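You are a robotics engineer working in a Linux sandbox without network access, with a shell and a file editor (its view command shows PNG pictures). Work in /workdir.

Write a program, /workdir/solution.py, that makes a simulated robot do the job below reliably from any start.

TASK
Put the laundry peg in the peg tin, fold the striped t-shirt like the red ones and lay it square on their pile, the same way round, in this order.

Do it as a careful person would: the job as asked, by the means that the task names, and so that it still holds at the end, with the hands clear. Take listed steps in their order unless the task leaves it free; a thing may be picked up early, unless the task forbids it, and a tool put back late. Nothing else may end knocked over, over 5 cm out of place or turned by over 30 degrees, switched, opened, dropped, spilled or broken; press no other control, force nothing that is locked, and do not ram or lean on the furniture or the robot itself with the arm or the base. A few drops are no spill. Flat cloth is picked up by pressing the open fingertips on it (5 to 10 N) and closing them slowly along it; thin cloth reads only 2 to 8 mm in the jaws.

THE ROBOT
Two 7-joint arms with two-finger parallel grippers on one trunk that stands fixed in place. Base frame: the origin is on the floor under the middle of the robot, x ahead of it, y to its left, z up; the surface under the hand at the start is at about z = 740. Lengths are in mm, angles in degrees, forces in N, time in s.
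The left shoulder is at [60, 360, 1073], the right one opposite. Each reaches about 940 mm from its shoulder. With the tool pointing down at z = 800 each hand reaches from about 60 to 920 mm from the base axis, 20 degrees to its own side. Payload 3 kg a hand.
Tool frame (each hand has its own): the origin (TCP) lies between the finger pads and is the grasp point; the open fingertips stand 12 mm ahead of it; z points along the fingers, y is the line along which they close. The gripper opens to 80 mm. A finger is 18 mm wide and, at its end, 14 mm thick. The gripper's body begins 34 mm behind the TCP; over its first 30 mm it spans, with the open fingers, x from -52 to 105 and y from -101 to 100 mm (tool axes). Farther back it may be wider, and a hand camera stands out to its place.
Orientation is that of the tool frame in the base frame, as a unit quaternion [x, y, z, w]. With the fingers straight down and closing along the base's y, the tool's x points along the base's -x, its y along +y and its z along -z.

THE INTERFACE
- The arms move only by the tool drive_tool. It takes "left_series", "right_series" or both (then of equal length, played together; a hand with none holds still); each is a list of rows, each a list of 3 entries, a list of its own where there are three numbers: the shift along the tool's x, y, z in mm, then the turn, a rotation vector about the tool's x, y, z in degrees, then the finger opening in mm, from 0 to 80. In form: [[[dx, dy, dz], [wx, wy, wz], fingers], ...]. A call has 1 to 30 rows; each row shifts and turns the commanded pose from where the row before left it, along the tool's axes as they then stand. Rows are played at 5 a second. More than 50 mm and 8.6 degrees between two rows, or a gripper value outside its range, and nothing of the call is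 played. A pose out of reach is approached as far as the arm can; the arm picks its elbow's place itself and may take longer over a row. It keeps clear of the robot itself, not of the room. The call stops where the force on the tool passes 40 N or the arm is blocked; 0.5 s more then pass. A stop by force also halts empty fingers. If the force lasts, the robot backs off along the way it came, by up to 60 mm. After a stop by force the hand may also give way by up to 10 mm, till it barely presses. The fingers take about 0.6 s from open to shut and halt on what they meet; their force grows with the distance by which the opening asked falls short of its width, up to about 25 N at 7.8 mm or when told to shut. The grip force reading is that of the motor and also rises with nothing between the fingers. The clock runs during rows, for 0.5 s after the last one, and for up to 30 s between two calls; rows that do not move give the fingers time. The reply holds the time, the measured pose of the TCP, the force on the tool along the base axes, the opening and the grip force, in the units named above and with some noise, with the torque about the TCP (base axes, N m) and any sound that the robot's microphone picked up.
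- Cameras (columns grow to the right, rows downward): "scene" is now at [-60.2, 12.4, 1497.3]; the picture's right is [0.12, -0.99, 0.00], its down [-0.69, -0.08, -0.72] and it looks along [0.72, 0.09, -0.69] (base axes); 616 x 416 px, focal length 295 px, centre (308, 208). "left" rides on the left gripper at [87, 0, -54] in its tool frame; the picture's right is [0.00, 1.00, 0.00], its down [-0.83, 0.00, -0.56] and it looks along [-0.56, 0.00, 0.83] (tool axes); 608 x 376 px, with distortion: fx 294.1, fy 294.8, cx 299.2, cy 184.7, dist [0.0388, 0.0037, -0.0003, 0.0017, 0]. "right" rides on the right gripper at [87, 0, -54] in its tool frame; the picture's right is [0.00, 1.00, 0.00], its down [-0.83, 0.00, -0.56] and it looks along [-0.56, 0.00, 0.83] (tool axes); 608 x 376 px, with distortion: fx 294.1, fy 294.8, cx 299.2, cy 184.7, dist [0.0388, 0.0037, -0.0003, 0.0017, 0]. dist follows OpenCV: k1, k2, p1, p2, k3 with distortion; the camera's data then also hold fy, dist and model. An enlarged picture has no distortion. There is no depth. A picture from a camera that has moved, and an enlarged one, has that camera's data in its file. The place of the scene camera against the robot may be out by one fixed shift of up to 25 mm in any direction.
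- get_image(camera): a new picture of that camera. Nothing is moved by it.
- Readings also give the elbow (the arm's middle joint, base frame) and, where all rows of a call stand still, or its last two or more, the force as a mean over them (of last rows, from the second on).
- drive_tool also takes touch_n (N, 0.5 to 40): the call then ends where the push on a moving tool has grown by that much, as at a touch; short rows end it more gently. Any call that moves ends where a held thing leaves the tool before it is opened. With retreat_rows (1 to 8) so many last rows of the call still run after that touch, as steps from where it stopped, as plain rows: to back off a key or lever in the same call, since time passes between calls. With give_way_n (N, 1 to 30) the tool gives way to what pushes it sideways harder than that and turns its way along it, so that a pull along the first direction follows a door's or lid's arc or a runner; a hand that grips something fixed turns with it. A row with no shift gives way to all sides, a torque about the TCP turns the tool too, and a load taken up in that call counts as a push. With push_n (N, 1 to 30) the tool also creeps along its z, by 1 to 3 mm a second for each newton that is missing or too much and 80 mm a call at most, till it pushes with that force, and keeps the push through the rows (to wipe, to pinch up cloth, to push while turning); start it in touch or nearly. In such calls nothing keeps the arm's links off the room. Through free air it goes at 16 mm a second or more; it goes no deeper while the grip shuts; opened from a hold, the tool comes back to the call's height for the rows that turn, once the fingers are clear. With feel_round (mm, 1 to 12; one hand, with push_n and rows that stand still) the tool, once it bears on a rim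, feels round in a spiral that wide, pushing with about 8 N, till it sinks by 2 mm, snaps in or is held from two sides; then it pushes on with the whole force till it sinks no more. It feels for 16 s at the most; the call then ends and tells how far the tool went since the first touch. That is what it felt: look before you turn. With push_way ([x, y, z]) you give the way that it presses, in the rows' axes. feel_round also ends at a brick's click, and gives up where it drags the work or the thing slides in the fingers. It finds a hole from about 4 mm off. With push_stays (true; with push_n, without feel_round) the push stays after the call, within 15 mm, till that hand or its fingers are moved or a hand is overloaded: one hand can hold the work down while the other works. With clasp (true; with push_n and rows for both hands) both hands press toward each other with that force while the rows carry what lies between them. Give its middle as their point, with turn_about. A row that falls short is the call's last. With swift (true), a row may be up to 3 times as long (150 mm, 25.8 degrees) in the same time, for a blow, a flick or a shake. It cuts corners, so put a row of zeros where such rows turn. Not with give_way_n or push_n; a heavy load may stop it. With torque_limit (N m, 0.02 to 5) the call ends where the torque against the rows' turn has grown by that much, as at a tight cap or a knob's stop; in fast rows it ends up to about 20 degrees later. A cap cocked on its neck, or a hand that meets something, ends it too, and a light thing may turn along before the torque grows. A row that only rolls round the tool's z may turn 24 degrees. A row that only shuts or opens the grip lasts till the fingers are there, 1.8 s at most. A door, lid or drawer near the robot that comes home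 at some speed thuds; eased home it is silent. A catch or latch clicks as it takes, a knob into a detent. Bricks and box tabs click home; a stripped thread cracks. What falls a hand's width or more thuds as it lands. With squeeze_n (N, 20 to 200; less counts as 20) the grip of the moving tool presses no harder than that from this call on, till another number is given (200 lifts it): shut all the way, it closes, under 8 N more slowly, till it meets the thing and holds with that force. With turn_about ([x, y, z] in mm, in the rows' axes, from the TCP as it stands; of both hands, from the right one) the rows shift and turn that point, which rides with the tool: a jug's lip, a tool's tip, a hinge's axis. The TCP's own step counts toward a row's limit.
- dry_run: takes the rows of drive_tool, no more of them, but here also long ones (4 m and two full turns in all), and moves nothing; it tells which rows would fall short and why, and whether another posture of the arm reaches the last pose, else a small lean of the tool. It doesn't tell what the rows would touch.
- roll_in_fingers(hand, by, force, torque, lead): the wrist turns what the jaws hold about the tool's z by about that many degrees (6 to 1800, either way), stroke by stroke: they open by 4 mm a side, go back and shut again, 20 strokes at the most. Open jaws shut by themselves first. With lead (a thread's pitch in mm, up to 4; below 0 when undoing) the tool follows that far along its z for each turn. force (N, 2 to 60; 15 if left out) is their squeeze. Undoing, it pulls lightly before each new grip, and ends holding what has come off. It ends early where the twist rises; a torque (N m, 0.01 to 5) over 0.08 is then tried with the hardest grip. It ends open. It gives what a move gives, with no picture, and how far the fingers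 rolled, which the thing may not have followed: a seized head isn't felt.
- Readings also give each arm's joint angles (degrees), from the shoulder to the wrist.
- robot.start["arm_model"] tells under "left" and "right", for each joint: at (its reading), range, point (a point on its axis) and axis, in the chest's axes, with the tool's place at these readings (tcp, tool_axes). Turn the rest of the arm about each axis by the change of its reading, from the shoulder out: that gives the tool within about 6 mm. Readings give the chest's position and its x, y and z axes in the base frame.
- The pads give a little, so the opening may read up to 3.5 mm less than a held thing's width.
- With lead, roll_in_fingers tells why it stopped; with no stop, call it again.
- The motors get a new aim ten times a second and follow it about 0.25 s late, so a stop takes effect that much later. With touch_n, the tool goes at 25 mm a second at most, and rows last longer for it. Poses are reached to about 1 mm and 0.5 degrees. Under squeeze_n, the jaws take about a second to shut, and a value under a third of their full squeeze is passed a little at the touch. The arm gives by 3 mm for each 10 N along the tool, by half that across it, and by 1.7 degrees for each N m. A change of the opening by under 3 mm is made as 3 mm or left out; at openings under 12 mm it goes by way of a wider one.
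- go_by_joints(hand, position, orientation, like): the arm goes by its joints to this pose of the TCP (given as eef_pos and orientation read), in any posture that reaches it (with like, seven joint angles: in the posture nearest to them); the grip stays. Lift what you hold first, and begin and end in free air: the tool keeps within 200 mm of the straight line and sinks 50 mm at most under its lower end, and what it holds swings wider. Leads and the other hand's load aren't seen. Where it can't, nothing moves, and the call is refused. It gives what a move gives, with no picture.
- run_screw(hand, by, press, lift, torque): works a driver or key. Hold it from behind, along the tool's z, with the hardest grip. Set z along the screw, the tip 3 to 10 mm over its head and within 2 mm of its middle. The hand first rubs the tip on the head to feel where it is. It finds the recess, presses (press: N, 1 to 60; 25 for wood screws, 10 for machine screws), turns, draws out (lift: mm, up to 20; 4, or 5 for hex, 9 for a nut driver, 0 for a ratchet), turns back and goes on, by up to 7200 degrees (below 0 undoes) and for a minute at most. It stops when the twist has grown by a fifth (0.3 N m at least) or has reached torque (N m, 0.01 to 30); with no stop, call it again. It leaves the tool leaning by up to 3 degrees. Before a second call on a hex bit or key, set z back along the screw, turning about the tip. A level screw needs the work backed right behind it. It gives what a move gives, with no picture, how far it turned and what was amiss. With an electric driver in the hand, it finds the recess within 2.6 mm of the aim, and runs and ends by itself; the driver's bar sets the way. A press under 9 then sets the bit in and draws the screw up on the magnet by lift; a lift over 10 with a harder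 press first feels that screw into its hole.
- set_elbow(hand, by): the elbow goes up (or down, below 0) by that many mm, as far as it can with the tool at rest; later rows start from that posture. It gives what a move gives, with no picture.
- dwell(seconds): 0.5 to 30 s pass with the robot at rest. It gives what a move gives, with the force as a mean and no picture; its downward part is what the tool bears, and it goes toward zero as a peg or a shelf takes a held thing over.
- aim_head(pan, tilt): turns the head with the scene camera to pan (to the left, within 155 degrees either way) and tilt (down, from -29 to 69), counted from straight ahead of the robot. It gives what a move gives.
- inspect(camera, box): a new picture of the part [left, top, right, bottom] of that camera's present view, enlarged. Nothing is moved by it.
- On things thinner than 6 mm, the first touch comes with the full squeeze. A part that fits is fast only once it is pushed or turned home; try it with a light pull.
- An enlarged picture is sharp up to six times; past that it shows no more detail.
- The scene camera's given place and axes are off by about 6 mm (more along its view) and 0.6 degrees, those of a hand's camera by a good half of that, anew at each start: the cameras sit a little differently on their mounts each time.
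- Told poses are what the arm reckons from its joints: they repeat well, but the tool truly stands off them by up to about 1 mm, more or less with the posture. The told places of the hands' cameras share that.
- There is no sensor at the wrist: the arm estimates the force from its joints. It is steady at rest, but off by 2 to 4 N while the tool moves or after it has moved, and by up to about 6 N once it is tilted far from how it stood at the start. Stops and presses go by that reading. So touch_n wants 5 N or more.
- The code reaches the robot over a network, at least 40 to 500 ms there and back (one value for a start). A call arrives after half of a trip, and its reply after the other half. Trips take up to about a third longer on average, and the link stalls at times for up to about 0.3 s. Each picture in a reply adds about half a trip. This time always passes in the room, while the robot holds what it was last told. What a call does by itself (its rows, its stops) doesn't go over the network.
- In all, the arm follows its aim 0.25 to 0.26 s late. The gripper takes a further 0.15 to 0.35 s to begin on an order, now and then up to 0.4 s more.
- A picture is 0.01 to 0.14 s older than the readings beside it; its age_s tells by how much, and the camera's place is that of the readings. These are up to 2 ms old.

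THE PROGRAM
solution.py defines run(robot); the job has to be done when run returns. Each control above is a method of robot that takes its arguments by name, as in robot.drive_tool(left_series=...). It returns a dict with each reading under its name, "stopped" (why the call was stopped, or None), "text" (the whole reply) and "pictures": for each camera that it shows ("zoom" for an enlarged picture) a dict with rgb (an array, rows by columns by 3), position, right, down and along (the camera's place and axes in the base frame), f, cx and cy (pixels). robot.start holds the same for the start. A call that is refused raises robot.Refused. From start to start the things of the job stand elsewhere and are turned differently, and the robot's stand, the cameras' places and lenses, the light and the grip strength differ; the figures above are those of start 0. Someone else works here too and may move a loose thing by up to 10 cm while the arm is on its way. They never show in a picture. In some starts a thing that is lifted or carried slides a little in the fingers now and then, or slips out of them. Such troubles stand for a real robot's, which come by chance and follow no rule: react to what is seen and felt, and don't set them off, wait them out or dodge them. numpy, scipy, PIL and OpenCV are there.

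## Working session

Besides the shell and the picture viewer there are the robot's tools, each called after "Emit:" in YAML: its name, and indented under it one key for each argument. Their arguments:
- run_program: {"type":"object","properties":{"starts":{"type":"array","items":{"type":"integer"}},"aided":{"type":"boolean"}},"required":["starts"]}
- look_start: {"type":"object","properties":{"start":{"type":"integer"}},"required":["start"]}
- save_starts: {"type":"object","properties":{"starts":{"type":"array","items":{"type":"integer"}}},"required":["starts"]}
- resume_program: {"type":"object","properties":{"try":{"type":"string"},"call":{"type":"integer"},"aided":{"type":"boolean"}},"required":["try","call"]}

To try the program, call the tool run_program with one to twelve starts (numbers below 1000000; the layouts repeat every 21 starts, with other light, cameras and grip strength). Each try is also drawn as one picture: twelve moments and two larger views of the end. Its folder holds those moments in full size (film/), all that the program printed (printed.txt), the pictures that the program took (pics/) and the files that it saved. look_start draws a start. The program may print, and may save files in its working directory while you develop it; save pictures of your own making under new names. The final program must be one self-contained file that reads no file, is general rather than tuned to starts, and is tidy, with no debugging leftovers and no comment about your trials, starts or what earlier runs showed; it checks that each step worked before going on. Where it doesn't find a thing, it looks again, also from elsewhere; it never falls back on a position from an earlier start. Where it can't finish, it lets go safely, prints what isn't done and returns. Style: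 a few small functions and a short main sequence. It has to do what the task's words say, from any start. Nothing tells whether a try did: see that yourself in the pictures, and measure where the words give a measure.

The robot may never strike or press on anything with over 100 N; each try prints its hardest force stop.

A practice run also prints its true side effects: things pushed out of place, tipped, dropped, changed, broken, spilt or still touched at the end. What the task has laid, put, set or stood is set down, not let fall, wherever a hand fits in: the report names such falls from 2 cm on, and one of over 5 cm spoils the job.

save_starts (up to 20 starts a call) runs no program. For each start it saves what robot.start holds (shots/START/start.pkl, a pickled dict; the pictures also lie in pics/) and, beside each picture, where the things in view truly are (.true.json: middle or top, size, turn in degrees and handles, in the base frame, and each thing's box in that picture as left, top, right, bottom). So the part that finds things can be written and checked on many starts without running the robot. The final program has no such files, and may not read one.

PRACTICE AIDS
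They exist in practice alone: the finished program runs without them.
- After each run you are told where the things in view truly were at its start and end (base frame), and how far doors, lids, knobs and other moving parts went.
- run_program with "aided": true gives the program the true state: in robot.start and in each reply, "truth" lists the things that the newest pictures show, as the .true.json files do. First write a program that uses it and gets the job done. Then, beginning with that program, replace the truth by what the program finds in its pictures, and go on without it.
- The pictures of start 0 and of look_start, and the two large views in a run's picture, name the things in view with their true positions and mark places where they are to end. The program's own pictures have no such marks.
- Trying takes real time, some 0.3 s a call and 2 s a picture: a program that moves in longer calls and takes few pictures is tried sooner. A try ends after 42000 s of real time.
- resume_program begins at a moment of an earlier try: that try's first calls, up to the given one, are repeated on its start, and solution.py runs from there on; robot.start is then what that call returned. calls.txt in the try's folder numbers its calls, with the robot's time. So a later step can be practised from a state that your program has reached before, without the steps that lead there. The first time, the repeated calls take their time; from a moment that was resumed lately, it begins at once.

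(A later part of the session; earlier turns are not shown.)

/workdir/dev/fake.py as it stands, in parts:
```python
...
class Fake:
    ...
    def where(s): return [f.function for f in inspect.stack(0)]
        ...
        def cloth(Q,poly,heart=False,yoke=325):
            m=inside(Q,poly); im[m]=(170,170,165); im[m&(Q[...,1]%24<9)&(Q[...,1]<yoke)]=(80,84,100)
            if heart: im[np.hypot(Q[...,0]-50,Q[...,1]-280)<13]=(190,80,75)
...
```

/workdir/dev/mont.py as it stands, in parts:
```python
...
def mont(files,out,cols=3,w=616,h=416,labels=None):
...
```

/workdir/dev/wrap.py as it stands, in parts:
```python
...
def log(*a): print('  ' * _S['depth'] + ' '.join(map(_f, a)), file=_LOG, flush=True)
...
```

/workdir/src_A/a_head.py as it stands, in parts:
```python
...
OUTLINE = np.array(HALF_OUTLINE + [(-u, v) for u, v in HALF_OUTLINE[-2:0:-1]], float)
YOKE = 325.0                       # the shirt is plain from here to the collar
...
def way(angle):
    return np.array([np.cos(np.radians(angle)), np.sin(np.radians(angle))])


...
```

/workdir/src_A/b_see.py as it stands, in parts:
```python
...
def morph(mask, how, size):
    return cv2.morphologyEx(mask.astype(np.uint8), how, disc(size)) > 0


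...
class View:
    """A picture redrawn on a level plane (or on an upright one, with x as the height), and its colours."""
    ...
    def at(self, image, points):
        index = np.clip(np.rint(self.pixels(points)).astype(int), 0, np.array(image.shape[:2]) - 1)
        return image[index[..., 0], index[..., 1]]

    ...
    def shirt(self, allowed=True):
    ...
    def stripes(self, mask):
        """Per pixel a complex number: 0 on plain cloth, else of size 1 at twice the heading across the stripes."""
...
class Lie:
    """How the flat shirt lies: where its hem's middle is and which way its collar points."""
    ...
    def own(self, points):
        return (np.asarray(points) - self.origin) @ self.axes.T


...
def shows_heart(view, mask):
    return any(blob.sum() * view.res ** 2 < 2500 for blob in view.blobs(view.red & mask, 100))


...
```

```bash
cd /workdir; for d in runs/009*; do echo == $d; python3 dev/story.py $d/log.txt; done; cat dev/mont.py
```

```text
== runs/009_start0
#24 t34.0 > hold_by_sleeves . . .
#31 t50.8 v10 trail ([627.9, 4.2],381.58)  L:S3@147w2.0
#39 t71.3 v11 trail ([729.3, -90.9],480.59)  L:H1@9w2.0
#44 t87.7 v12 hang span 536 level -0.08 depth 205  L:H1@8w2.0 R:N@88w2.3
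#46 t91.6 > take_trailing_corner . . right 764.60
#53 t107.8 v14 hang span 402 level -0.89 depth 377  L:H0@17w2.3 R:S3@111w2.3
#58 t119.7 v15 trail ([672.7, 161.1],486.74)  R:S3@117w2.2
#63 t130.6 v16 hang span 520 level -0.26 depth 244  L:H1@24w2.5 R:S3@110w2.2
#65 t134.5 > take_trailing_corner . . right 774.60
#72 t150.8 v18 hang span 384 level 0.87 depth 364  L:S2@19w3.4 R:S3@71w2.2
#72 t150.8 > hold_by_hem . . 375.00
#80 t168.4 v20 hang span 282 level 0.81 depth 405  L:H1@23w2.2 R:H0@25w2.9
#80 t168.4 < shows_heart True
#80 t168.4 > lay_in_half . . True
#83 t176.7 > fold_sides . . Lie([334.6, 29.6],0.0)
#86 t181.8 > fold_in . right Lie([334.6, 29.6],0.0) [171.6, 353.9] 88.00
#91 t192.8 > fold_in . left Lie([334.6, 29.6],0.0) [-152.4, 332.5] -88.00
#98 t205.0 > fold_in . left Lie([334.6, 29.6],0.0) [-102.8, 413.4] -88.00
#105 t217.6 > fold_in . right Lie([334.6, 29.6],0.0) [93.9, 349.4] 88.00
#110 t227.7 > fold_in . left Lie([334.6, 29.6],0.0) [-97.7, 377.9] -88.00
#115 t237.8 > lay_on_pile . . 0
== runs/009_start1
#37 t50.5 > hold_by_sleeves . . .
#44 t65.8 v13 trail ([589.7, -6.1],388.42)  R:S3@145w2.0
#52 t86.0 v14 trail ([672.0, -4.1],386.05)  R:S2@96w1.5
#60 t105.5 v15 trail ([699.7, -84.8],310.99)  R:H0@133w2.8
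#68 t125.6 v16 trail ([631.8, 2.3],394.02)  R:S2@29w3.8
#76 t148.1 v17 trail ([686.2, 92.9],482.97)  R:H0@26w2.0
#81 t160.4 v18 hang span 512 level -0.26 depth 223  L:N@74w4.0 R:H0@26w2.2
#83 t164.4 > take_trailing_corner . . left 784.60
#90 t178.9 v20 hang span 414 level -0.51 depth 260  L:N@64w4.0 R:H1@21w3.5
#95 t190.0 v21 trail ([669.3, -122.9],445.18)  L:N@76w3.8
#100 t205.1 v22 hang span 493 level -0.35 depth 226  L:N@76w3.8 R:H0@93w2.0
#102 t208.9 > take_trailing_corner . . left 772.10
#109 t222.5 v24 hang span 406 level -0.40 depth 202  L:N@66w3.8 R:H1@72w3.5
#114 t233.3 v25 trail ([671.1, -116.7],437.56)  L:N@75w3.8
#119 t245.7 v26 hang span 494 level -0.34 depth 213  L:N@75w3.8 R:H0@78w2.8
#121 t249.5 > take_trailing_corner . . left 769.60
== runs/009_start15
#37 t52.8 > hold_by_sleeves . . .
#44 t72.3 v13 trail ([634.1, 14.1],368.80)  R:S3@144w1.8
#52 t91.6 v14 trail ([684.5, -48.9],308.96)  R:S2@79w3.4
#60 t113.7 v15 trail ([627.6, 28.8],384.81)  R:H0@108w3.2
#68 t131.8 v16 trail ([609.1, 33.0],393.24)  R:N@79w1.9
#76 t151.9 v17 trail ([687.0, 128.2],484.00)  R:H1@28w2.3
#81 t167.2 v18 hang span 528 level 0.27 depth 286  L:S3@18w4.0 R:H1@22w2.3
#83 t172.1 > take_trailing_corner . . left 801.10
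#85 t175.4 !  take_trailing_corner the striped t-shirt is not in view
#85 t175.4 !  hold_by_sleeves the striped t-shirt is not in view
#91 t187.1 > hold_by_sleeves . . .
#98 t203.2 v21 trail ([643.1, 148.4],502.54)  R:N@23w1.9
#103 t218.5 v22 hang span 518 level -0.46 depth 223  L:H1@31w2.9 R:N@16w1.9
#105 t222.3 > take_trailing_corner . . right 771.10
#112 t235.8 v24 hang span 454 level -0.59 depth 254  L:H0@17w3.1 R:N@15w1.9
#117 t247.4 v25 trail ([710.2, 162.2],520.75)  R:N@23w1.9
== runs/009_start2
#37 t49.2 > hold_by_sleeves . . .
#44 t67.5 v13 trail ([640.1, -7.4],374.51)  R:S3@144w2.6
#52 t85.8 v14 trail ([654.1, -26.6],354.54)  R:S2@34w3.6
#60 t104.3 v15 trail ([714.9, 77.3],461.72)  R:H0@19w2.8
#65 t114.0 v16 hang span 482 level -0.06 depth 204  L:N@73w2.4 R:H0@18w2.8
#70 t126.2 v17 trail ([684.9, 106.1],483.06)  R:H0@44w2.8
#75 t139.5 v18 hang span 481 level 0.04 depth 196  L:N@127w2.2 R:H0@35w2.8
#80 t150.6 v19 trail ([660.6, 116.0],496.10)  R:H0@43w2.8
#85 t164.2 v20 hang span 495 level -0.03 depth 193  L:N@116w4.4 R:H0@37w2.8
#87 t168.2 > take_trailing_corner . . right 760.60
#94 t183.3 v22 hang span 357 level -0.79 depth 405  L:S3@47w4.4 R:H0@42w2.8
#99 t194.7 v23 trail ([678.3, 110.1],489.96)  R:H0@45w2.8
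#104 t209.0 v24 hang span 491 level -0.02 depth 188  L:N@89w6.0 R:H0@37w2.8
#106 t213.4 > take_trailing_corner . . left 738.10
#113 t227.7 v26 hang span 398 level -0.19 depth 236  L:N@86w6.0 R:H1@32w2.6
#118 t238.6 v27 trail ([668.9, -103.3],432.90)  L:N@92w4.8
#123 t253.6 v28 hang span 484 level -0.12 depth 190  L:N@89w4.8 R:H0@25w4.4
== runs/009_start3
#24 t31.4 > hold_by_sleeves . . .
#31 t50.8 v10 trail ([652.1, 145.8],502.14)  R:H0@348w0.8
#36 t60.8 v11 hang span 550 level -0.39 depth 423  L:S3@168w3.0 R:S3@500w0.8
#38 t65.5 > take_trailing_corner . . right 860
#40 t68.9 !  take_trailing_corner the striped t-shirt is not in view
#40 t68.9 !  hold_by_sleeves the striped t-shirt is not in view
#46 t78.7 > hold_by_sleeves . . .
#53 t98.0 v14 trail ([662.5, 68.3],424.12)  R:N@46w3.8
#58 t109.0 v15 hang span 507 level -0.22 depth 226  L:H0@14w3.2 R:N@60w3.8
#60 t113.5 > take_trailing_corner . . right 740.60
#67 t128.2 v17 hang span 391 level -0.86 depth 292  L:H1@20w3.2 R:N@44w3.8
#72 t140.2 v18 trail ([681.7, 79.9],436.94)  R:N@53w3.8
#77 t156.0 v19 hang span 497 level -0.24 depth 231  L:H0@18w4.2 R:N@59w3.8
#79 t160.3 > take_trailing_corner . . right 748.10
#86 t174.1 v21 hang span 391 level -0.89 depth 291  L:H1@13w3.4 R:N@45w3.8
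#91 t184.7 v22 trail ([707.5, 82.2],441.86)  R:N@59w3.8
#96 t200.1 v23 hang span 520 level -0.10 depth 221  L:H0@19w3.0 R:N@71w3.7
#98 t203.8 > take_trailing_corner . . right 740.60
#105 t221.0 v25 hang span 397 level -0.89 depth 296  L:H1@27w3.5 R:N@60w3.8
#110 t232.3 v26 trail ([679.7, 76.8],434.37)  R:N@65w3.7
#115 t247.7 v27 hang span 516 level -0.17 depth 229  L:H0@22w4.2 R:N@71w3.7
#117 t251.4 > take_trailing_corner . . right 740.60
#122 t264.4 !  hold_by_sleeves the shirt does not open
import sys,cv2,numpy as np,os
def mont(files,out,cols=3,w=616,h=416,labels=None):
    ims=[]
    for i,f in enumerate(files):
        im=cv2.imread(f) if isinstance(f,str) else f.copy()
        s=min(w/im.shape[1],h/im.shape[0]); im=cv2.resize(im,None,fx=s,fy=s,interpolation=cv2.INTER_CUBIC if s>1 else cv2.INTER_AREA)
        c=np.zeros((h,w,3),np.uint8); c[:im.shape[0],:im.shape[1]]=im[:h,:w]
        lab=labels[i] if labels else (os.path.basename(f)[:-4] if isinstance(f,str) else '')
        cv2.putText(c,lab,(5,18),0,0.55,(0,0,255),2); ims.append(c)
    while len(ims)%cols: ims.append(np.zeros((h,w,3),np.uint8))
    cv2.imwrite(out,np.vstack([np.hstack(ims[i:i+cols]) for i in range(0,len(ims),cols)]))
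if __name__=='__main__':
    mont(sys.argv[4:],'/workdir/pics/'+sys.argv[1]+'.png',int(sys.argv[2]),int(sys.argv[3]),int(int(sys.argv[3])*0.675))
```

View /workdir/pics/m1.png

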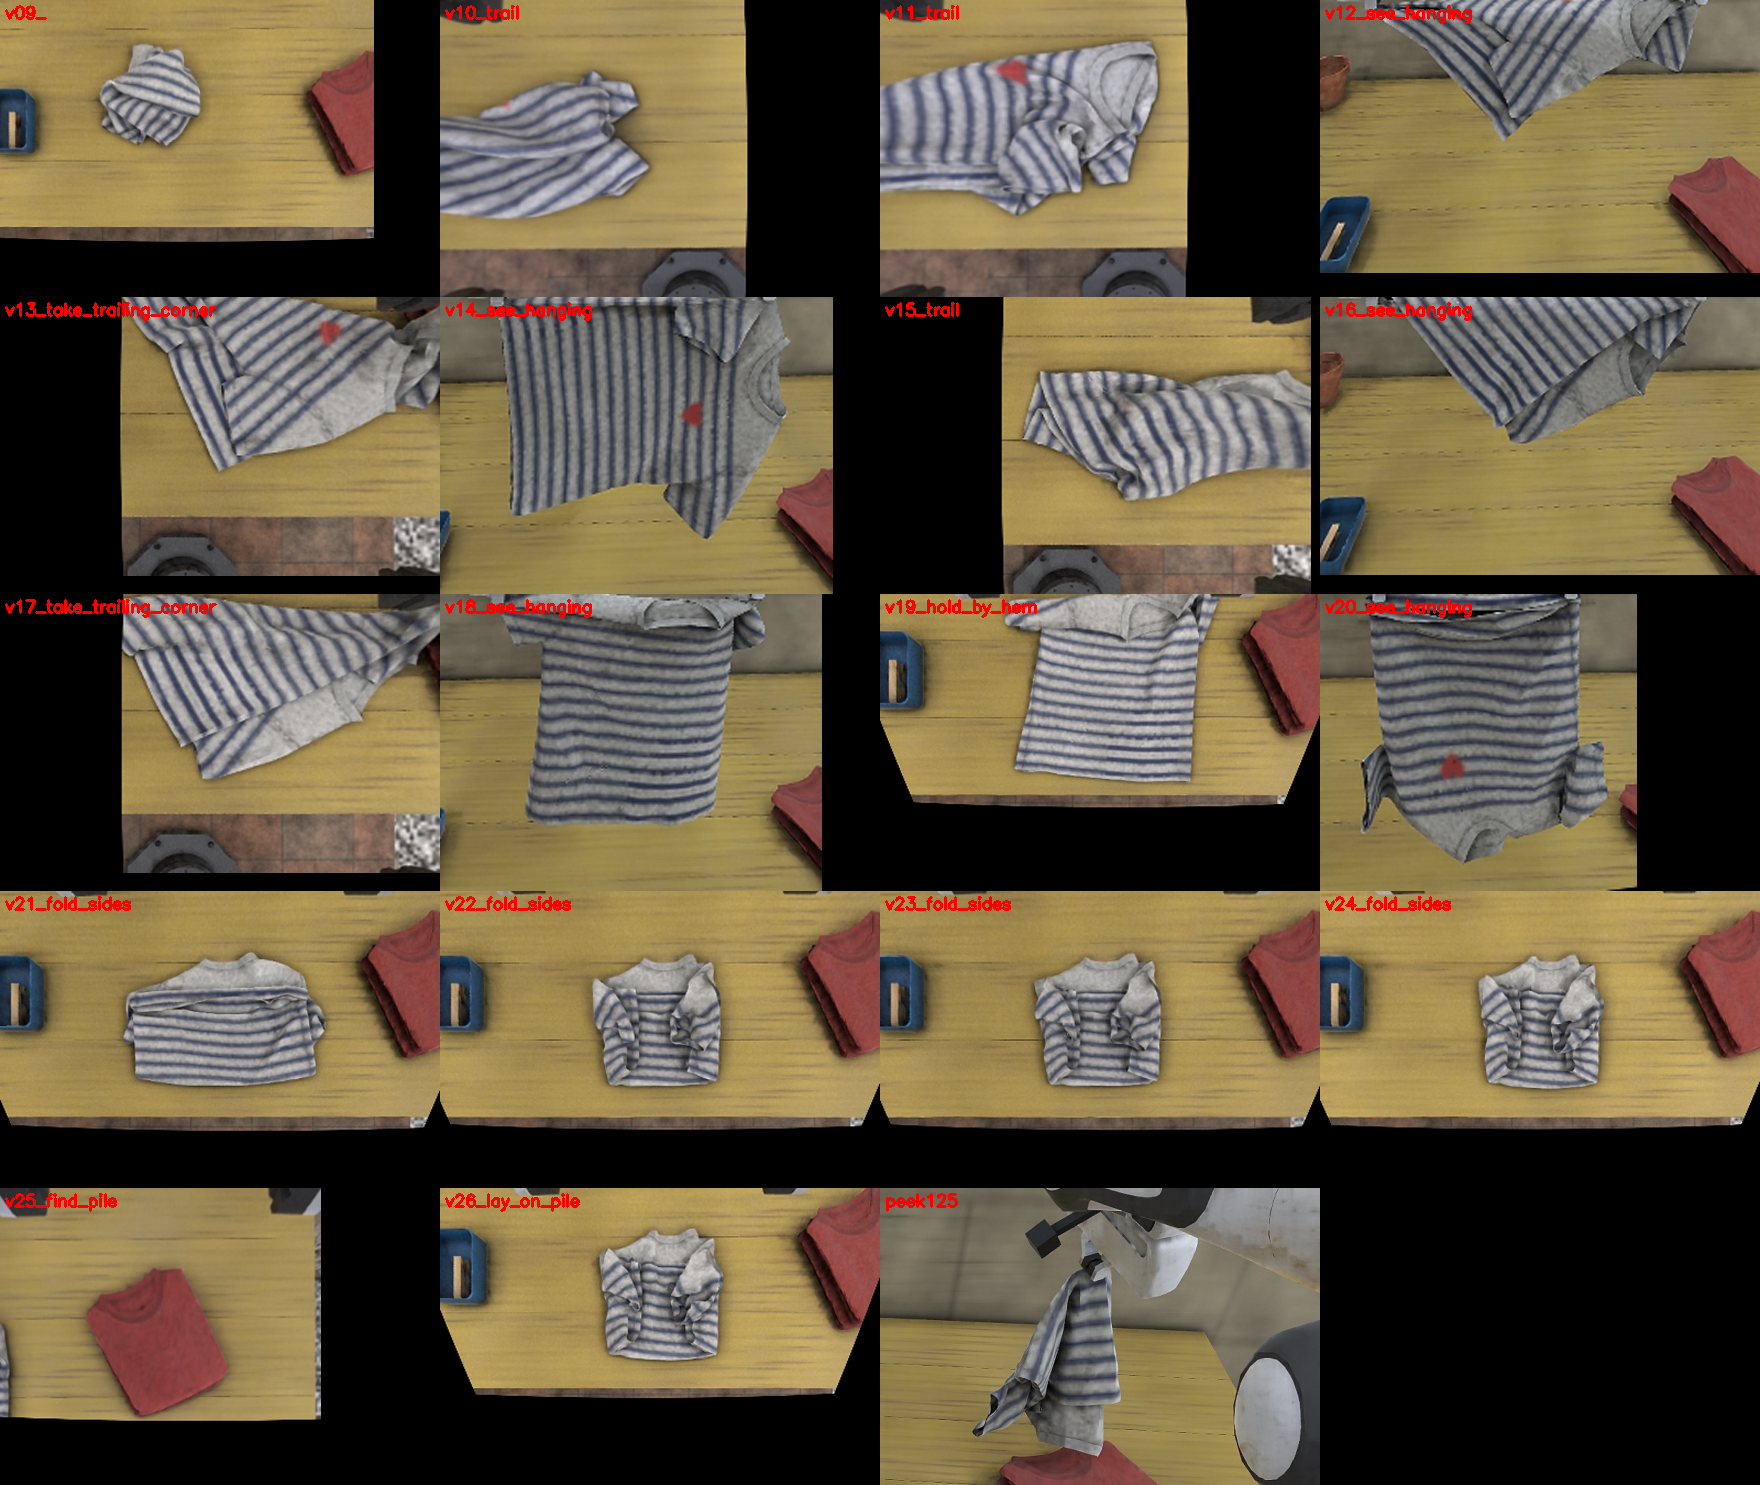

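```bash
cd /workdir; python3 dev/mont.py m1 5 370 runs/009_start1/v1[2-9]*.png runs/009_start1/v2[0-4]*.png runs/009_start2/v1[3-9]*.png runs/009_start2/v2[0-6]*.png runs/009_start15/v2[2-4]*.png; cat runs/006_start0/printed.txt | head -20; ls -la --time-style=full-iso runs/006_start*/pics/000_scene.png | cut -c30-; tail -5 runs/009_start0/calls.txt; sed -n 48,56p runs/009_start0/calls.txt | cut -c1-200; grep -n "^ *#5[0-4] " runs/009_start0/log.txt
```

```text
stopped: stopped in row 9 (left hand): the force on the tool changed by as much as was asked; the commanded pose now lies on the row's line, as far along as the tool got
29 1970-01-01 00:00:00.000000000 +0000 runs/006_start0/pics/000_scene.png
12 1970-01-01 00:00:00.000000000 +0000 runs/006_start1/pics/000_scene.png
49 1970-01-01 00:00:00.000000000 +0000 runs/006_start10/pics/000_scene.png
09 1970-01-01 00:00:00.000000000 +0000 runs/006_start11/pics/000_scene.png
50 1970-01-01 00:00:00.000000000 +0000 runs/006_start13/pics/000_scene.png
92 1970-01-01 00:00:00.000000000 +0000 runs/006_start14/pics/000_scene.png
07 1970-01-01 00:00:00.000000000 +0000 runs/006_start16/pics/000_scene.png
18 1970-01-01 00:00:00.000000000 +0000 runs/006_start2/pics/000_scene.png
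20 1970-01-01 00:00:00.000000000 +0000 runs/006_start3/pics/000_scene.png
32 1970-01-01 00:00:00.000000000 +0000 runs/006_start4/pics/000_scene.png
59 1970-01-01 00:00:00.000000000 +0000 runs/006_start7/pics/000_scene.png
10 1970-01-01 00:00:00.000000000 +0000 runs/006_start9/pics/000_scene.png
122 249.1 s drive_tool
123 252.8 s drive_tool
124 259.5 s drive_tool
125 259.8 s inspect
126 263.1 s drive_tool
48 95.6 s drive_tool
49 95.8 s get_image
50 98.1 s drive_tool
51 100.8 s drive_tool
52 104.8 s drive_tool
53 107.8 s drive_tool
54 108.0 s inspect
55 110.6 s drive_tool
56 113.6 s drive_tool
94:    #50 t98.1 r1246 swift L[604, 21, 762] F[0, -1, 2] w36.2 g0 
95:    #51 t100.8 r1323 push_n L[604, 21, 755] F[-1, 1, 7] w2.3 g25 
96:  #52 t104.8 r1403 L[669, 186, 1212] F[0, 0, 0] w2.3 g25 R[670, -130, 1215] F[0, 2, 0] w2.3 g25 
97:  #53 t107.8 r1506 touch_n L[670, 230, 1214] F[0, -5, 2] w2.3 g25 R[670, -172, 1215] F[0, 3, 2] w2.3 g25 stopped in row 6 (left hand): the force on the tool changed by as much as was asked; the commanded pose now lies on the row's line, as far along as the tool got
```

View /workdir/pics/m1.png

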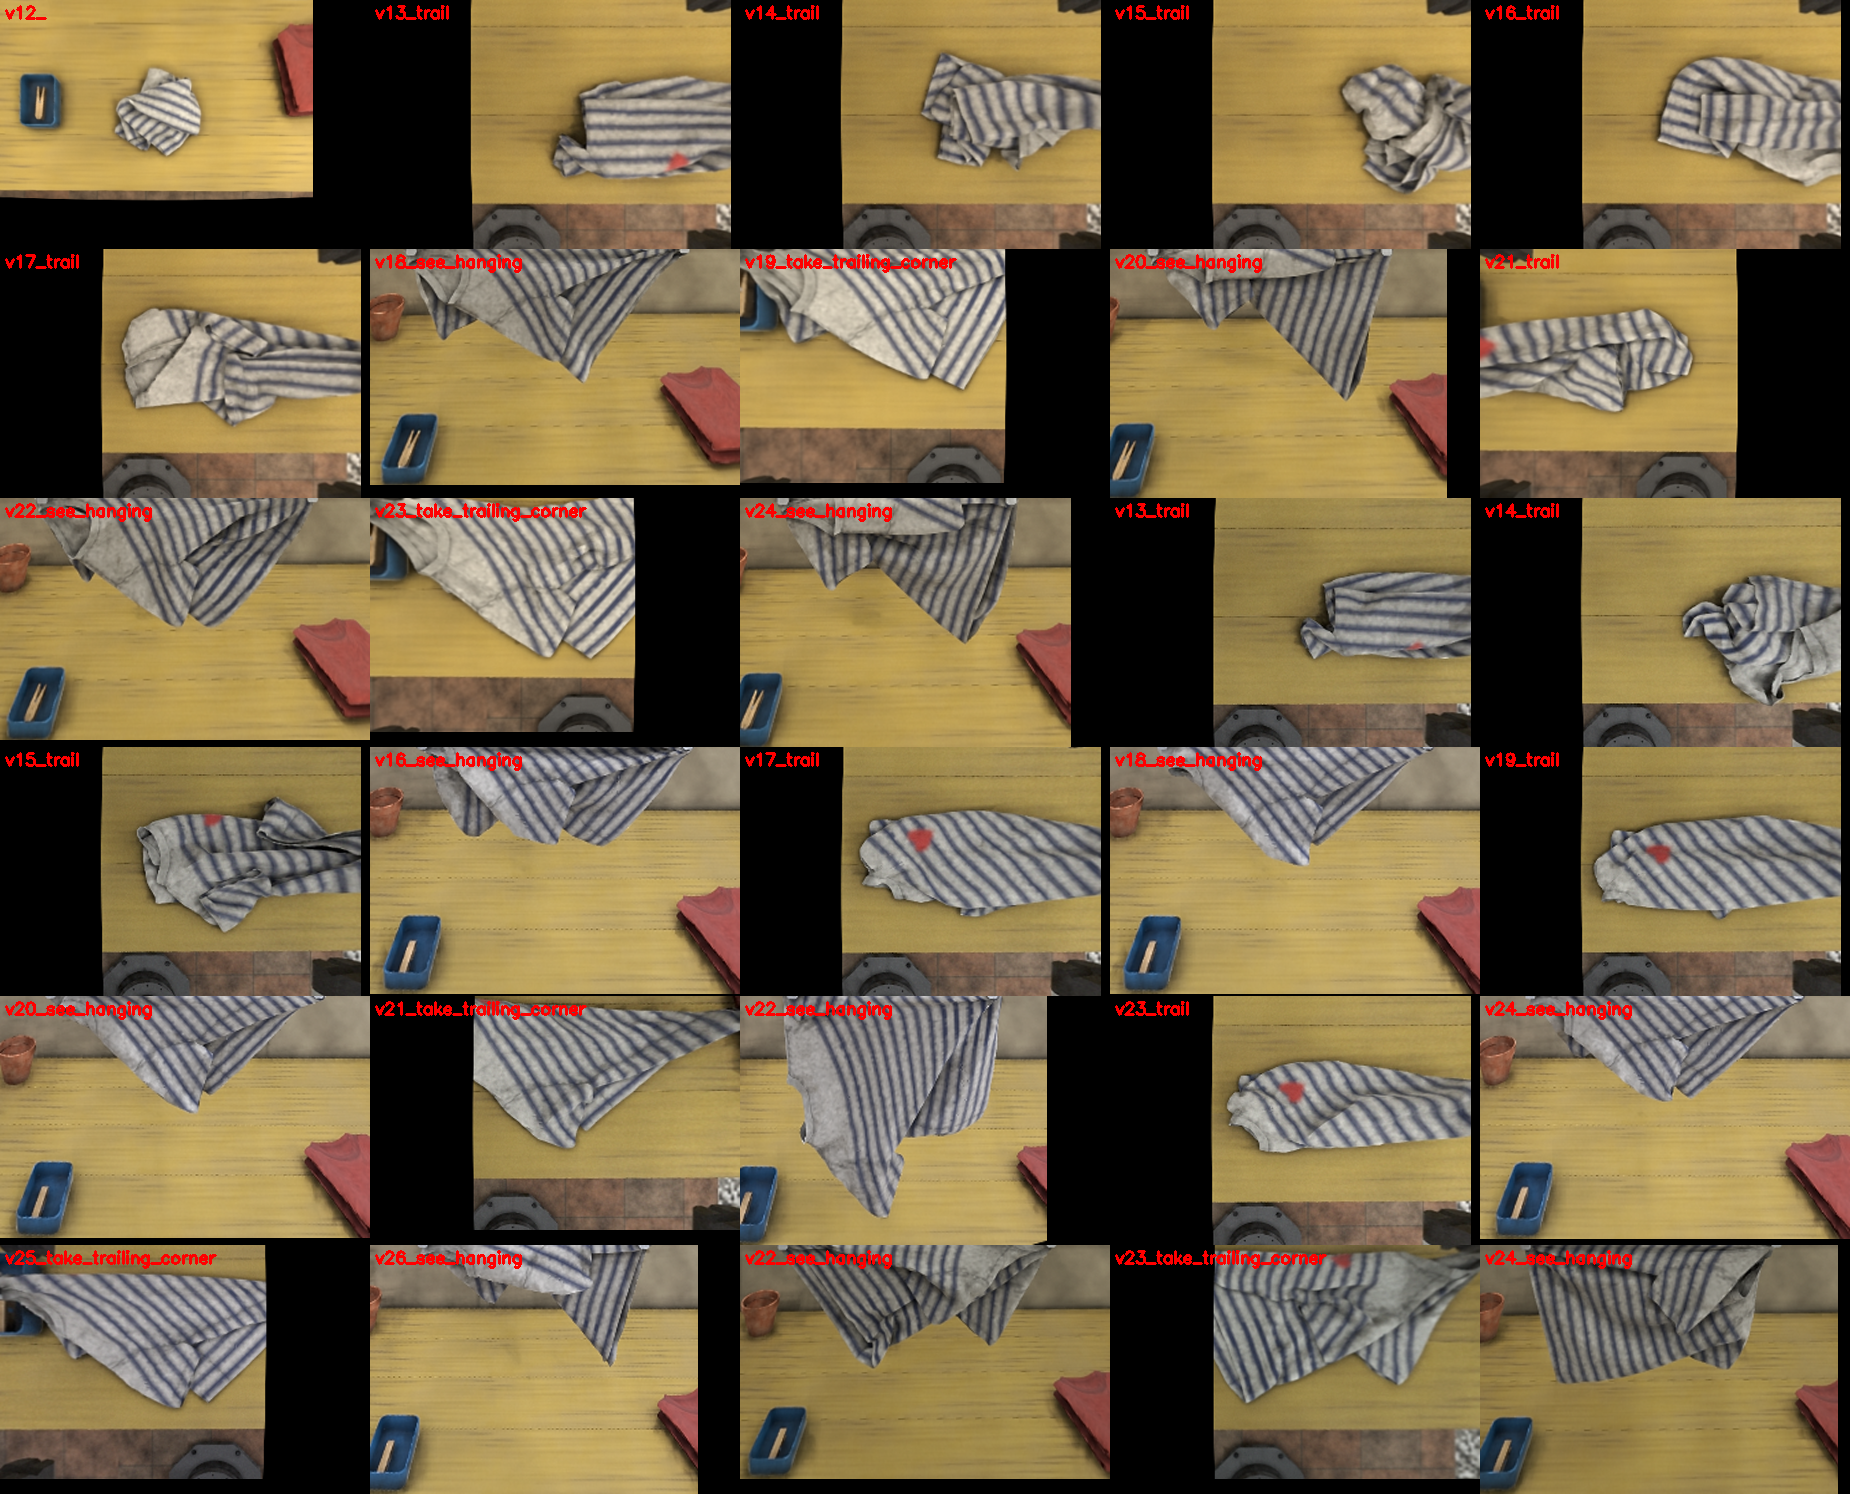

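```bash
cd /workdir; ls shots; python3 - <<'E'
import json,glob,numpy as np
for s in sorted(int(x.split('/')[1]) for x in glob.glob('shots/*')):
    f=glob.glob(f'shots/{s}/**/*scene*.true.json',recursive=True)[0]
    T=json.load(open(f))
    T=T if isinstance(T,list) else T.get('things',T)
    d={}
    for t in T: d.setdefault(t['name'],t)
    if s==0: print(json.dumps(T)[:1800])
    p=d['folded red t-shirt']; c=np.array(p['centre'][:2]); a=[v for k,v in p.items() if 'turn' in k][0]
    r=np.radians(a+90); ax=np.array([[np.cos(r),np.sin(r)],[-np.sin(r),np.cos(r)]])
    cl=c+np.array([-100,80])@ax; 
    far=c+np.array([100,-80])@ax
    print(s,'pile',c,round(a+90),'L->near-left',round(np.linalg.norm(cl-[60,360])),'R->crease',round(np.linalg.norm(c-100*ax[0]-[60,-360])),'R->far',round(np.linalg.norm(far-[60,-360])),'tin',d['peg tin']['centre'][:2],'heap',d['striped t-shirt']['centre'][:2])
E
```

```text
0
1
10
11
12
13
14
15
16
17
18
19
2
20
21
22
23
3
4
5
6
7
8
9
[{"name": "laundry peg", "centre": [622.0, -131.0, 748.0], "size": [80.0, 13.0, 17.0], "yaw": -34.0, "tilt": 0, "foot_top_z": [740.0, 757.0], "box": [367, 226, 383, 244]}, {"name": "tin", "top": [740.0, 400.0, 744.0], "size": [119.0, 79.0], "yaw": 0.0}, {"name": "striped t-shirt", "centre": [801.0, 102.0, 762.0], "corners": [[812.0, 7.0, 756.0], [904.0, 142.0, 750.0], [735.0, 213.0, 745.0], [692.0, 75.0, 755.0]], "top_z": 805.0, "own_corners": [[752.0, 74.0, 743.0], [804.0, 108.0, 742.0], [839.0, 43.0, 741.0], [747.0, 212.0, 742.0]], "lies_open": 0.22, "neck": [843.0, 141.0, 742.0], "box": [280, 176, 336, 217]}, {"name": "folded red t-shirt", "centre": [763.0, -341.0, 771.0], "size": [189.0, 229.0, 21.0], "yaw": -64.0, "tilt": 0, "foot_top_z": [761.0, 782.0], "box": [398, 184, 471, 232]}, {"name": "folded red t-shirt",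 "centre": [760.0, -341.0, 750.0], "size": [189.0, 229.0, 21.0], "yaw": -67.0, "tilt": 0, "foot_top_z": [738.0, 762.0], "box": [396, 198, 468, 237]}, {"name": "peg tin", "centre": [740.0, 400.0, 757.0], "size": [125.0, 85.0, 35.0], "yaw": 0.0, "tilt": 0, "foot_top_z": [740.0, 775.0], "box": [215, 186, 246, 215]}]Traceback (most recent call last):
  File "<stdin>", line 9, in <module>
IndexError: list index out of range
```

```bash
cd /workdir; python3 - <<'E'
import json,glob,numpy as np
for s in range(21):
    f=glob.glob(f'shots/{s}/**/*scene*.true.json',recursive=True)[0]
    T=json.load(open(f))
    T=T if isinstance(T,list) else T.get('things',T)
    d={}
    for t in T: d.setdefault(t['name'],t)
    p=d['folded red t-shirt']; c=np.array(p['centre'][:2]); a=p['yaw']
    r=np.radians(a+90); ax=np.array([[np.cos(r),np.sin(r)],[-np.sin(r),np.cos(r)]])
    cl=c+np.array([-100,80])@ax; 
    far=c+np.array([100,-80])@ax
    print(s,'pile',c,round(a+90),'L>nearleft',round(np.linalg.norm(cl-[60,360])),'R>crease',round(np.linalg.norm(c-100*ax[0]-[60,-360])),'R>far',round(np.linalg.norm(far-[60,-360])),'tin',d['peg tin']['centre'][:2],'heap',d['striped t-shirt']['centre'][:2],'neck',d['striped t-shirt']['neck'][:2])
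E
```

```text
0 pile [ 763. -341.] 26 L>nearleft 887 R>crease 614 R>far 828 tin [740.0, 400.0] heap [801.0, 102.0] neck [843.0, 141.0]
1 pile [ 835. -435.] 12 L>nearleft 990 R>crease 684 R>far 899 tin [740.0, 250.0] heap [721.0, -50.0] neck [767.0, -15.0]
2 pile [ 773. -421.] 16 L>nearleft 943 R>crease 623 R>far 838 tin [740.0, 250.0] heap [708.0, -57.0] neck [763.0, -39.0]Traceback (most recent call last):
  File "<stdin>", line 8, in <module>
KeyError: 'folded red t-shirt'
```

```bash
cd /workdir; python3 - <<'E'
import json,glob,numpy as np
for s in range(21):
    d={}
    for f in sorted(glob.glob(f'shots/{s}/**/*.true.json',recursive=True)):
        T=json.load(open(f))
        for t in T: d.setdefault(t['name'],t)
    if 'folded red t-shirt' not in d: print(s,'no pile',d.get('peg tin',{}).get('centre'),d['striped t-shirt']['centre']); continue
    p=d['folded red t-shirt']; c=np.array(p['centre'][:2]); a=p['yaw']
    r=np.radians(a+90); ax=np.array([[np.cos(r),np.sin(r)],[-np.sin(r),np.cos(r)]])
    cl=c+np.array([-100,80])@ax; 
    far=c+np.array([100,-80])@ax
    print(s,'pile',c,round(a+90),'L>nearleft',round(np.linalg.norm(cl-[60,360])),'R>crease',round(np.linalg.norm(c-100*ax[0]-[60,-360])),'R>far',round(np.linalg.norm(far-[60,-360])),'tin',d.get('peg tin',{}).get('centre'),'heap',d['striped t-shirt']['centre'][:2],'neck',d['striped t-shirt']['neck'][:2])
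E
```

```text
Traceback (most recent call last):
  File "<stdin>", line 6, in <module>
TypeError: string indices must be integers, not 'str'
```

```bash
cd /workdir; python3 - <<'E'
import json,glob,numpy as np
for s in range(21):
    d={}
    for f in sorted(glob.glob(f'shots/{s}/**/*.true.json',recursive=True),key=lambda f:'scene' not in f):
        T=json.load(open(f))
        T=T if isinstance(T,list) else T['things']
        for t in T: d.setdefault(t['name'],t)
    if 'folded red t-shirt' not in d: print(s,'no pile',list(d)); continue
    p=d['folded red t-shirt']; c=np.array(p['centre'][:2]); a=p['yaw']
    r=np.radians(a+90); ax=np.array([[np.cos(r),np.sin(r)],[-np.sin(r),np.cos(r)]])
    cl=c+np.array([-100,80])@ax; 
    far=c+np.array([100,-80])@ax
    print(s,'pile',c,round(a+90),'L>nearleft',round(np.linalg.norm(cl-[60,360])),'R>crease',round(np.linalg.norm(c-100*ax[0]-[60,-360])),'R>far',round(np.linalg.norm(far-[60,-360])),'tin',d.get('peg tin',{}).get('centre'),'heap',d['striped t-shirt']['centre'][:2],'neck',d['striped t-shirt']['neck'][:2])
E
```

```text
0 pile [ 763. -341.] 26 L>nearleft 887 R>crease 614 R>far 828 tin [740.0, 400.0, 757.0] heap [801.0, 102.0] neck [843.0, 141.0]
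1 pile [ 835. -435.] 12 L>nearleft 990 R>crease 684 R>far 899 tin [740.0, 250.0, 757.0] heap [721.0, -50.0] neck [767.0, -15.0]
2 pile [ 773. -421.] 16 L>nearleft 943 R>crease 623 R>far 838 tin [740.0, 250.0, 757.0] heap [708.0, -57.0] neck [763.0, -39.0]
3 no pile ['laundry peg', 'tin', 'striped t-shirt', 'peg tin']
4 pile [ 688. -373.] 0 L>nearleft 840 R>crease 528 R>far 734 tin [740.0, 350.0, 757.0] heap [689.0, 44.0] neck [740.0, 72.0]
5 pile [ 788. -536.] 9 L>nearleft 1036 R>crease 658 R>far 873 tin [790.0, 200.0, 757.0] heap [782.0, -70.0] neck [833.0, -43.0]
6 pile [ 754. -358.] -14 L>nearleft 872 R>crease 598 R>far 778 tin [790.0, 400.0, 757.0] heap [731.0, 33.0] neck [787.0, 46.0]
7 pile [ 741. -358.] 6 L>nearleft 866 R>crease 582 R>far 792 tin [740.0, 350.0, 757.0] heap [735.0, 8.0] neck [768.0, 55.0]
8 no pile ['laundry peg', 'tin', 'striped t-shirt', 'peg tin']
9 no pile ['laundry peg', 'tin', 'striped t-shirt', 'peg tin']
10 no pile ['laundry peg', 'tin', 'striped t-shirt', 'peg tin']
11 no pile ['laundry peg', 'tin', 'striped t-shirt', 'peg tin']
12 no pile ['laundry peg', 'tin', 'striped t-shirt']
13 pile [ 813. -328.] 16 L>nearleft 900 R>crease 657 R>far 871 tin [740.0, 350.0, 757.0] heap [767.0, 52.0] neck [813.0, 87.0]
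14 no pile ['laundry peg', 'tin', 'striped t-shirt', 'peg tin']
15 pile [ 798. -439.] 12 L>nearleft 969 R>crease 648 R>far 863 tin [740.0, 300.0, 757.0] heap [737.0, -70.0] neck [768.0, -21.0]
16 pile [ 777. -353.] 14 L>nearleft 892 R>crease 620 R>far 835 tin [740.0, 350.0, 757.0] heap [692.0, 27.0] neck [738.0, 62.0]
17 pile [ 784. -502.] -28 L>nearleft 1004 R>crease 643 R>far 817 tin [740.0, 250.0, 757.0] heap [777.0, -111.0] neck [825.0, -78.0]
18 pile [ 430. -761.] -74 L>nearleft 1087 R>crease 458 R>far 610 tin [806.0, -240.0, 757.0] heap [599.0, -465.0] neck [652.0, -489.0]
19 pile [ 712. -268.] 1 L>nearleft 778 R>crease 559 R>far 754 tin [740.0, 400.0, 757.0] heap [781.0, 111.0] neck [832.0, 139.0]
20 pile [ 725. -481.] -20 L>nearleft 945 R>crease 578 R>far 767 tin [740.0, 250.0, 757.0] heap [798.0, -118.0] neck [842.0, -81.0]
```

```bash
cd /workdir; cp -r src src_C; cat >> src/b_see.py <<'E'

def pattern_at(own):
    """What the shirt has at these (u, v): 0 nothing, 1 stripes, 2 plain cloth."""
    pattern = cv2.fillPoly(np.zeros((400, 400), np.uint8), [np.rint(OUTLINE[:, ::-1] / 5 + 200).astype(np.int32)], 1)
    index = np.clip(np.rint(own / 5 + 200).astype(int), 0, 399)
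    return pattern[index[..., 0], index[..., 1]] * (1 + (own[..., 1] > YOKE))


class Hang:
    """The shirt as it hangs taut between the hands, doubled over the line from one grip to the other.

    Places on it are (s, d): s from the left hand toward the right one, d down from that line.
    """

    def __init__(self, view, left, span):
        mask, self.span = view.shirt(), span
        self.grid = np.stack(np.meshgrid(np.arange(10, span, 14.0), np.arange(40, 450, 14.0)), -1).reshape(-1, 2)
        pixels = left[[2, 1]] - self.grid[:, ::-1]
        self.seen, self.stripes = view.at(mask, pixels), view.at(view.stripes(mask), pixels)
        self.front = shows_heart(view, mask)
        ends = np.stack(np.meshgrid(np.arange(0, 250, 22), np.arange(10, 440, 22), np.arange(0, 360, 8)), -1).reshape(-1, 3)
        lines = ends[(pattern_at(ends[:, :2]) > 0) & (pattern_at(ends[:, :2] + (span - 20) * way(ends[:, 2]).T) > 0)]
        for step in (10, 5):
            best = lines[np.argsort(self.misfits(lines))[:8]]
            lines = (best[:, None] + (np.indices((3, 3, 3)).reshape(3, -1).T - 1) * [step, step, step / 4]).reshape(-1, 3)
        misfits = self.misfits(lines)
        self.misfit, (*start, angle) = misfits.min(), lines[misfits.argmin()]
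        self.line = Lie(start, angle)
        self.grips = {'left': self.line.place([0, 0]), 'right': self.line.place([0, span])}
        self.depth = self.grid[self.covers(self.grid) > 0, 1].max() + 10

    def misfits(self, lines):
        """For each line (u and v of the left grip, heading), the share of the picture that it doesn't explain."""
        along, across = way(lines[:, 2]).T[:, None], way(lines[:, 2] - 90).T[:, None]
        s, d = self.grid.T[..., None]
        kinds, costs = [], []
        for side in (1, -1):
            kinds.append(pattern_at(lines[:, None, :2] + s * along + side * d * across))
            expected = (kinds[-1] == 1) * (side * across[..., 1] + 1j * along[..., 1]) ** 2
            costs.append(np.where(self.seen, 0.4 * np.abs(self.stripes - expected), 1))
        totals = [np.where(kinds[a] > 0, costs[a], np.where(kinds[b] > 0, costs[b], self.seen)).sum(1)
                  for a, b in ((0, 1), (1, 0))]
        return np.minimum(*totals) / max(self.seen.sum(), 1)

    def place(self, own):
        across, along = self.line.own(own)
        return np.array([along, abs(across)])

    def covers(self, places):
        """How many layers of the shirt hang at these (s, d)."""
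        return sum(pattern_at(self.line.place(places[..., ::-1] * [side, 1])) > 0 for side in (1, -1))

E
cat > dev/t_origami.py <<'E'
import sys,glob,pickle,re,time
exec(open('/workdir/src/a_head.py').read()); exec(open('/workdir/src/b_see.py').read())
sys.path.insert(0,'/workdir/dev'); from mont import mont
ims=[];labs=[]
for run in sys.argv[1:]:
    pos={}
    for line in open(run+'/log.txt'):
        for h,p,w in re.findall(r'([LR])\[([^\]]*)\] F\[[^\]]*\] w([\d.]+)',line): pos[h]=(np.array(eval(p),float),float(w))
        m=re.search(r'view (v\d+_(see_hanging|hang_taut))',line)
        if not m: continue
        pic,a,k,truth=pickle.load(open(f'{run}/{m.group(1)}.pkl','rb'))
        view=View(pic,*a,**k); L,R=pos['L'][0],pos['R'][0]; span=np.linalg.norm(L-R)
        t0=time.process_time()
        try: h=Hang(view,L,span)
        except Trouble as e: print(run,m.group(1),e); continue
        dt=time.process_time()-t0
        held=''
        for t in truth or []:
            if t['name'].startswith('striped'):
                C=np.array(t['own_corners']+[t['neck']])
                for hh in 'LR':
                    d=np.linalg.norm(C-pos[hh][0],axis=1); held+=f" {hh}:{['H0','H1','S2','S3','N'][d.argmin()]}@{d.min():.0f}w{pos[hh][1]}"
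        print(len(ims),run[-11:],m.group(1)[:3],f'span {span:.0f} mis {h.misfit:.2f}',h.grips['left'].round(),h.grips['right'].round(),'dep',h.depth,'F' if h.front else '-',held,f'{dt:.2f}s')
        im=view.rgb.copy(); sd=np.stack([L[1]-view.y,L[2]-view.x],-1); c=h.covers(sd)
        for kk,col in((1,(0,255,0)),(2,(255,0,255))):
            mm=c>=kk; im[mm&~morph(mm,cv2.MORPH_ERODE,3)]=col
        mm=view.shirt(); im[mm&~morph(mm,cv2.MORPH_ERODE,3)]=(255,0,0)
        ims.append(np.ascontiguousarray(im[::-1,::-1,::-1])); labs.append(f'{len(ims)-1} {h.misfit:.2f}')
mont(ims,'/workdir/pics/m1.png',7,270,185,labs)
E
python3 dev/t_origami.py runs/009* runs/008*
```

```text
Traceback (most recent call last):
  File "/workdir/dev/t_origami.py", line 14, in <module>
    try: h=Hang(view,L,span)
           ~~~~^^^^^^^^^^^^^
  File "<string>", line 260, in __init__
ValueError: zero-size array to reduction operation minimum which has no identity
```

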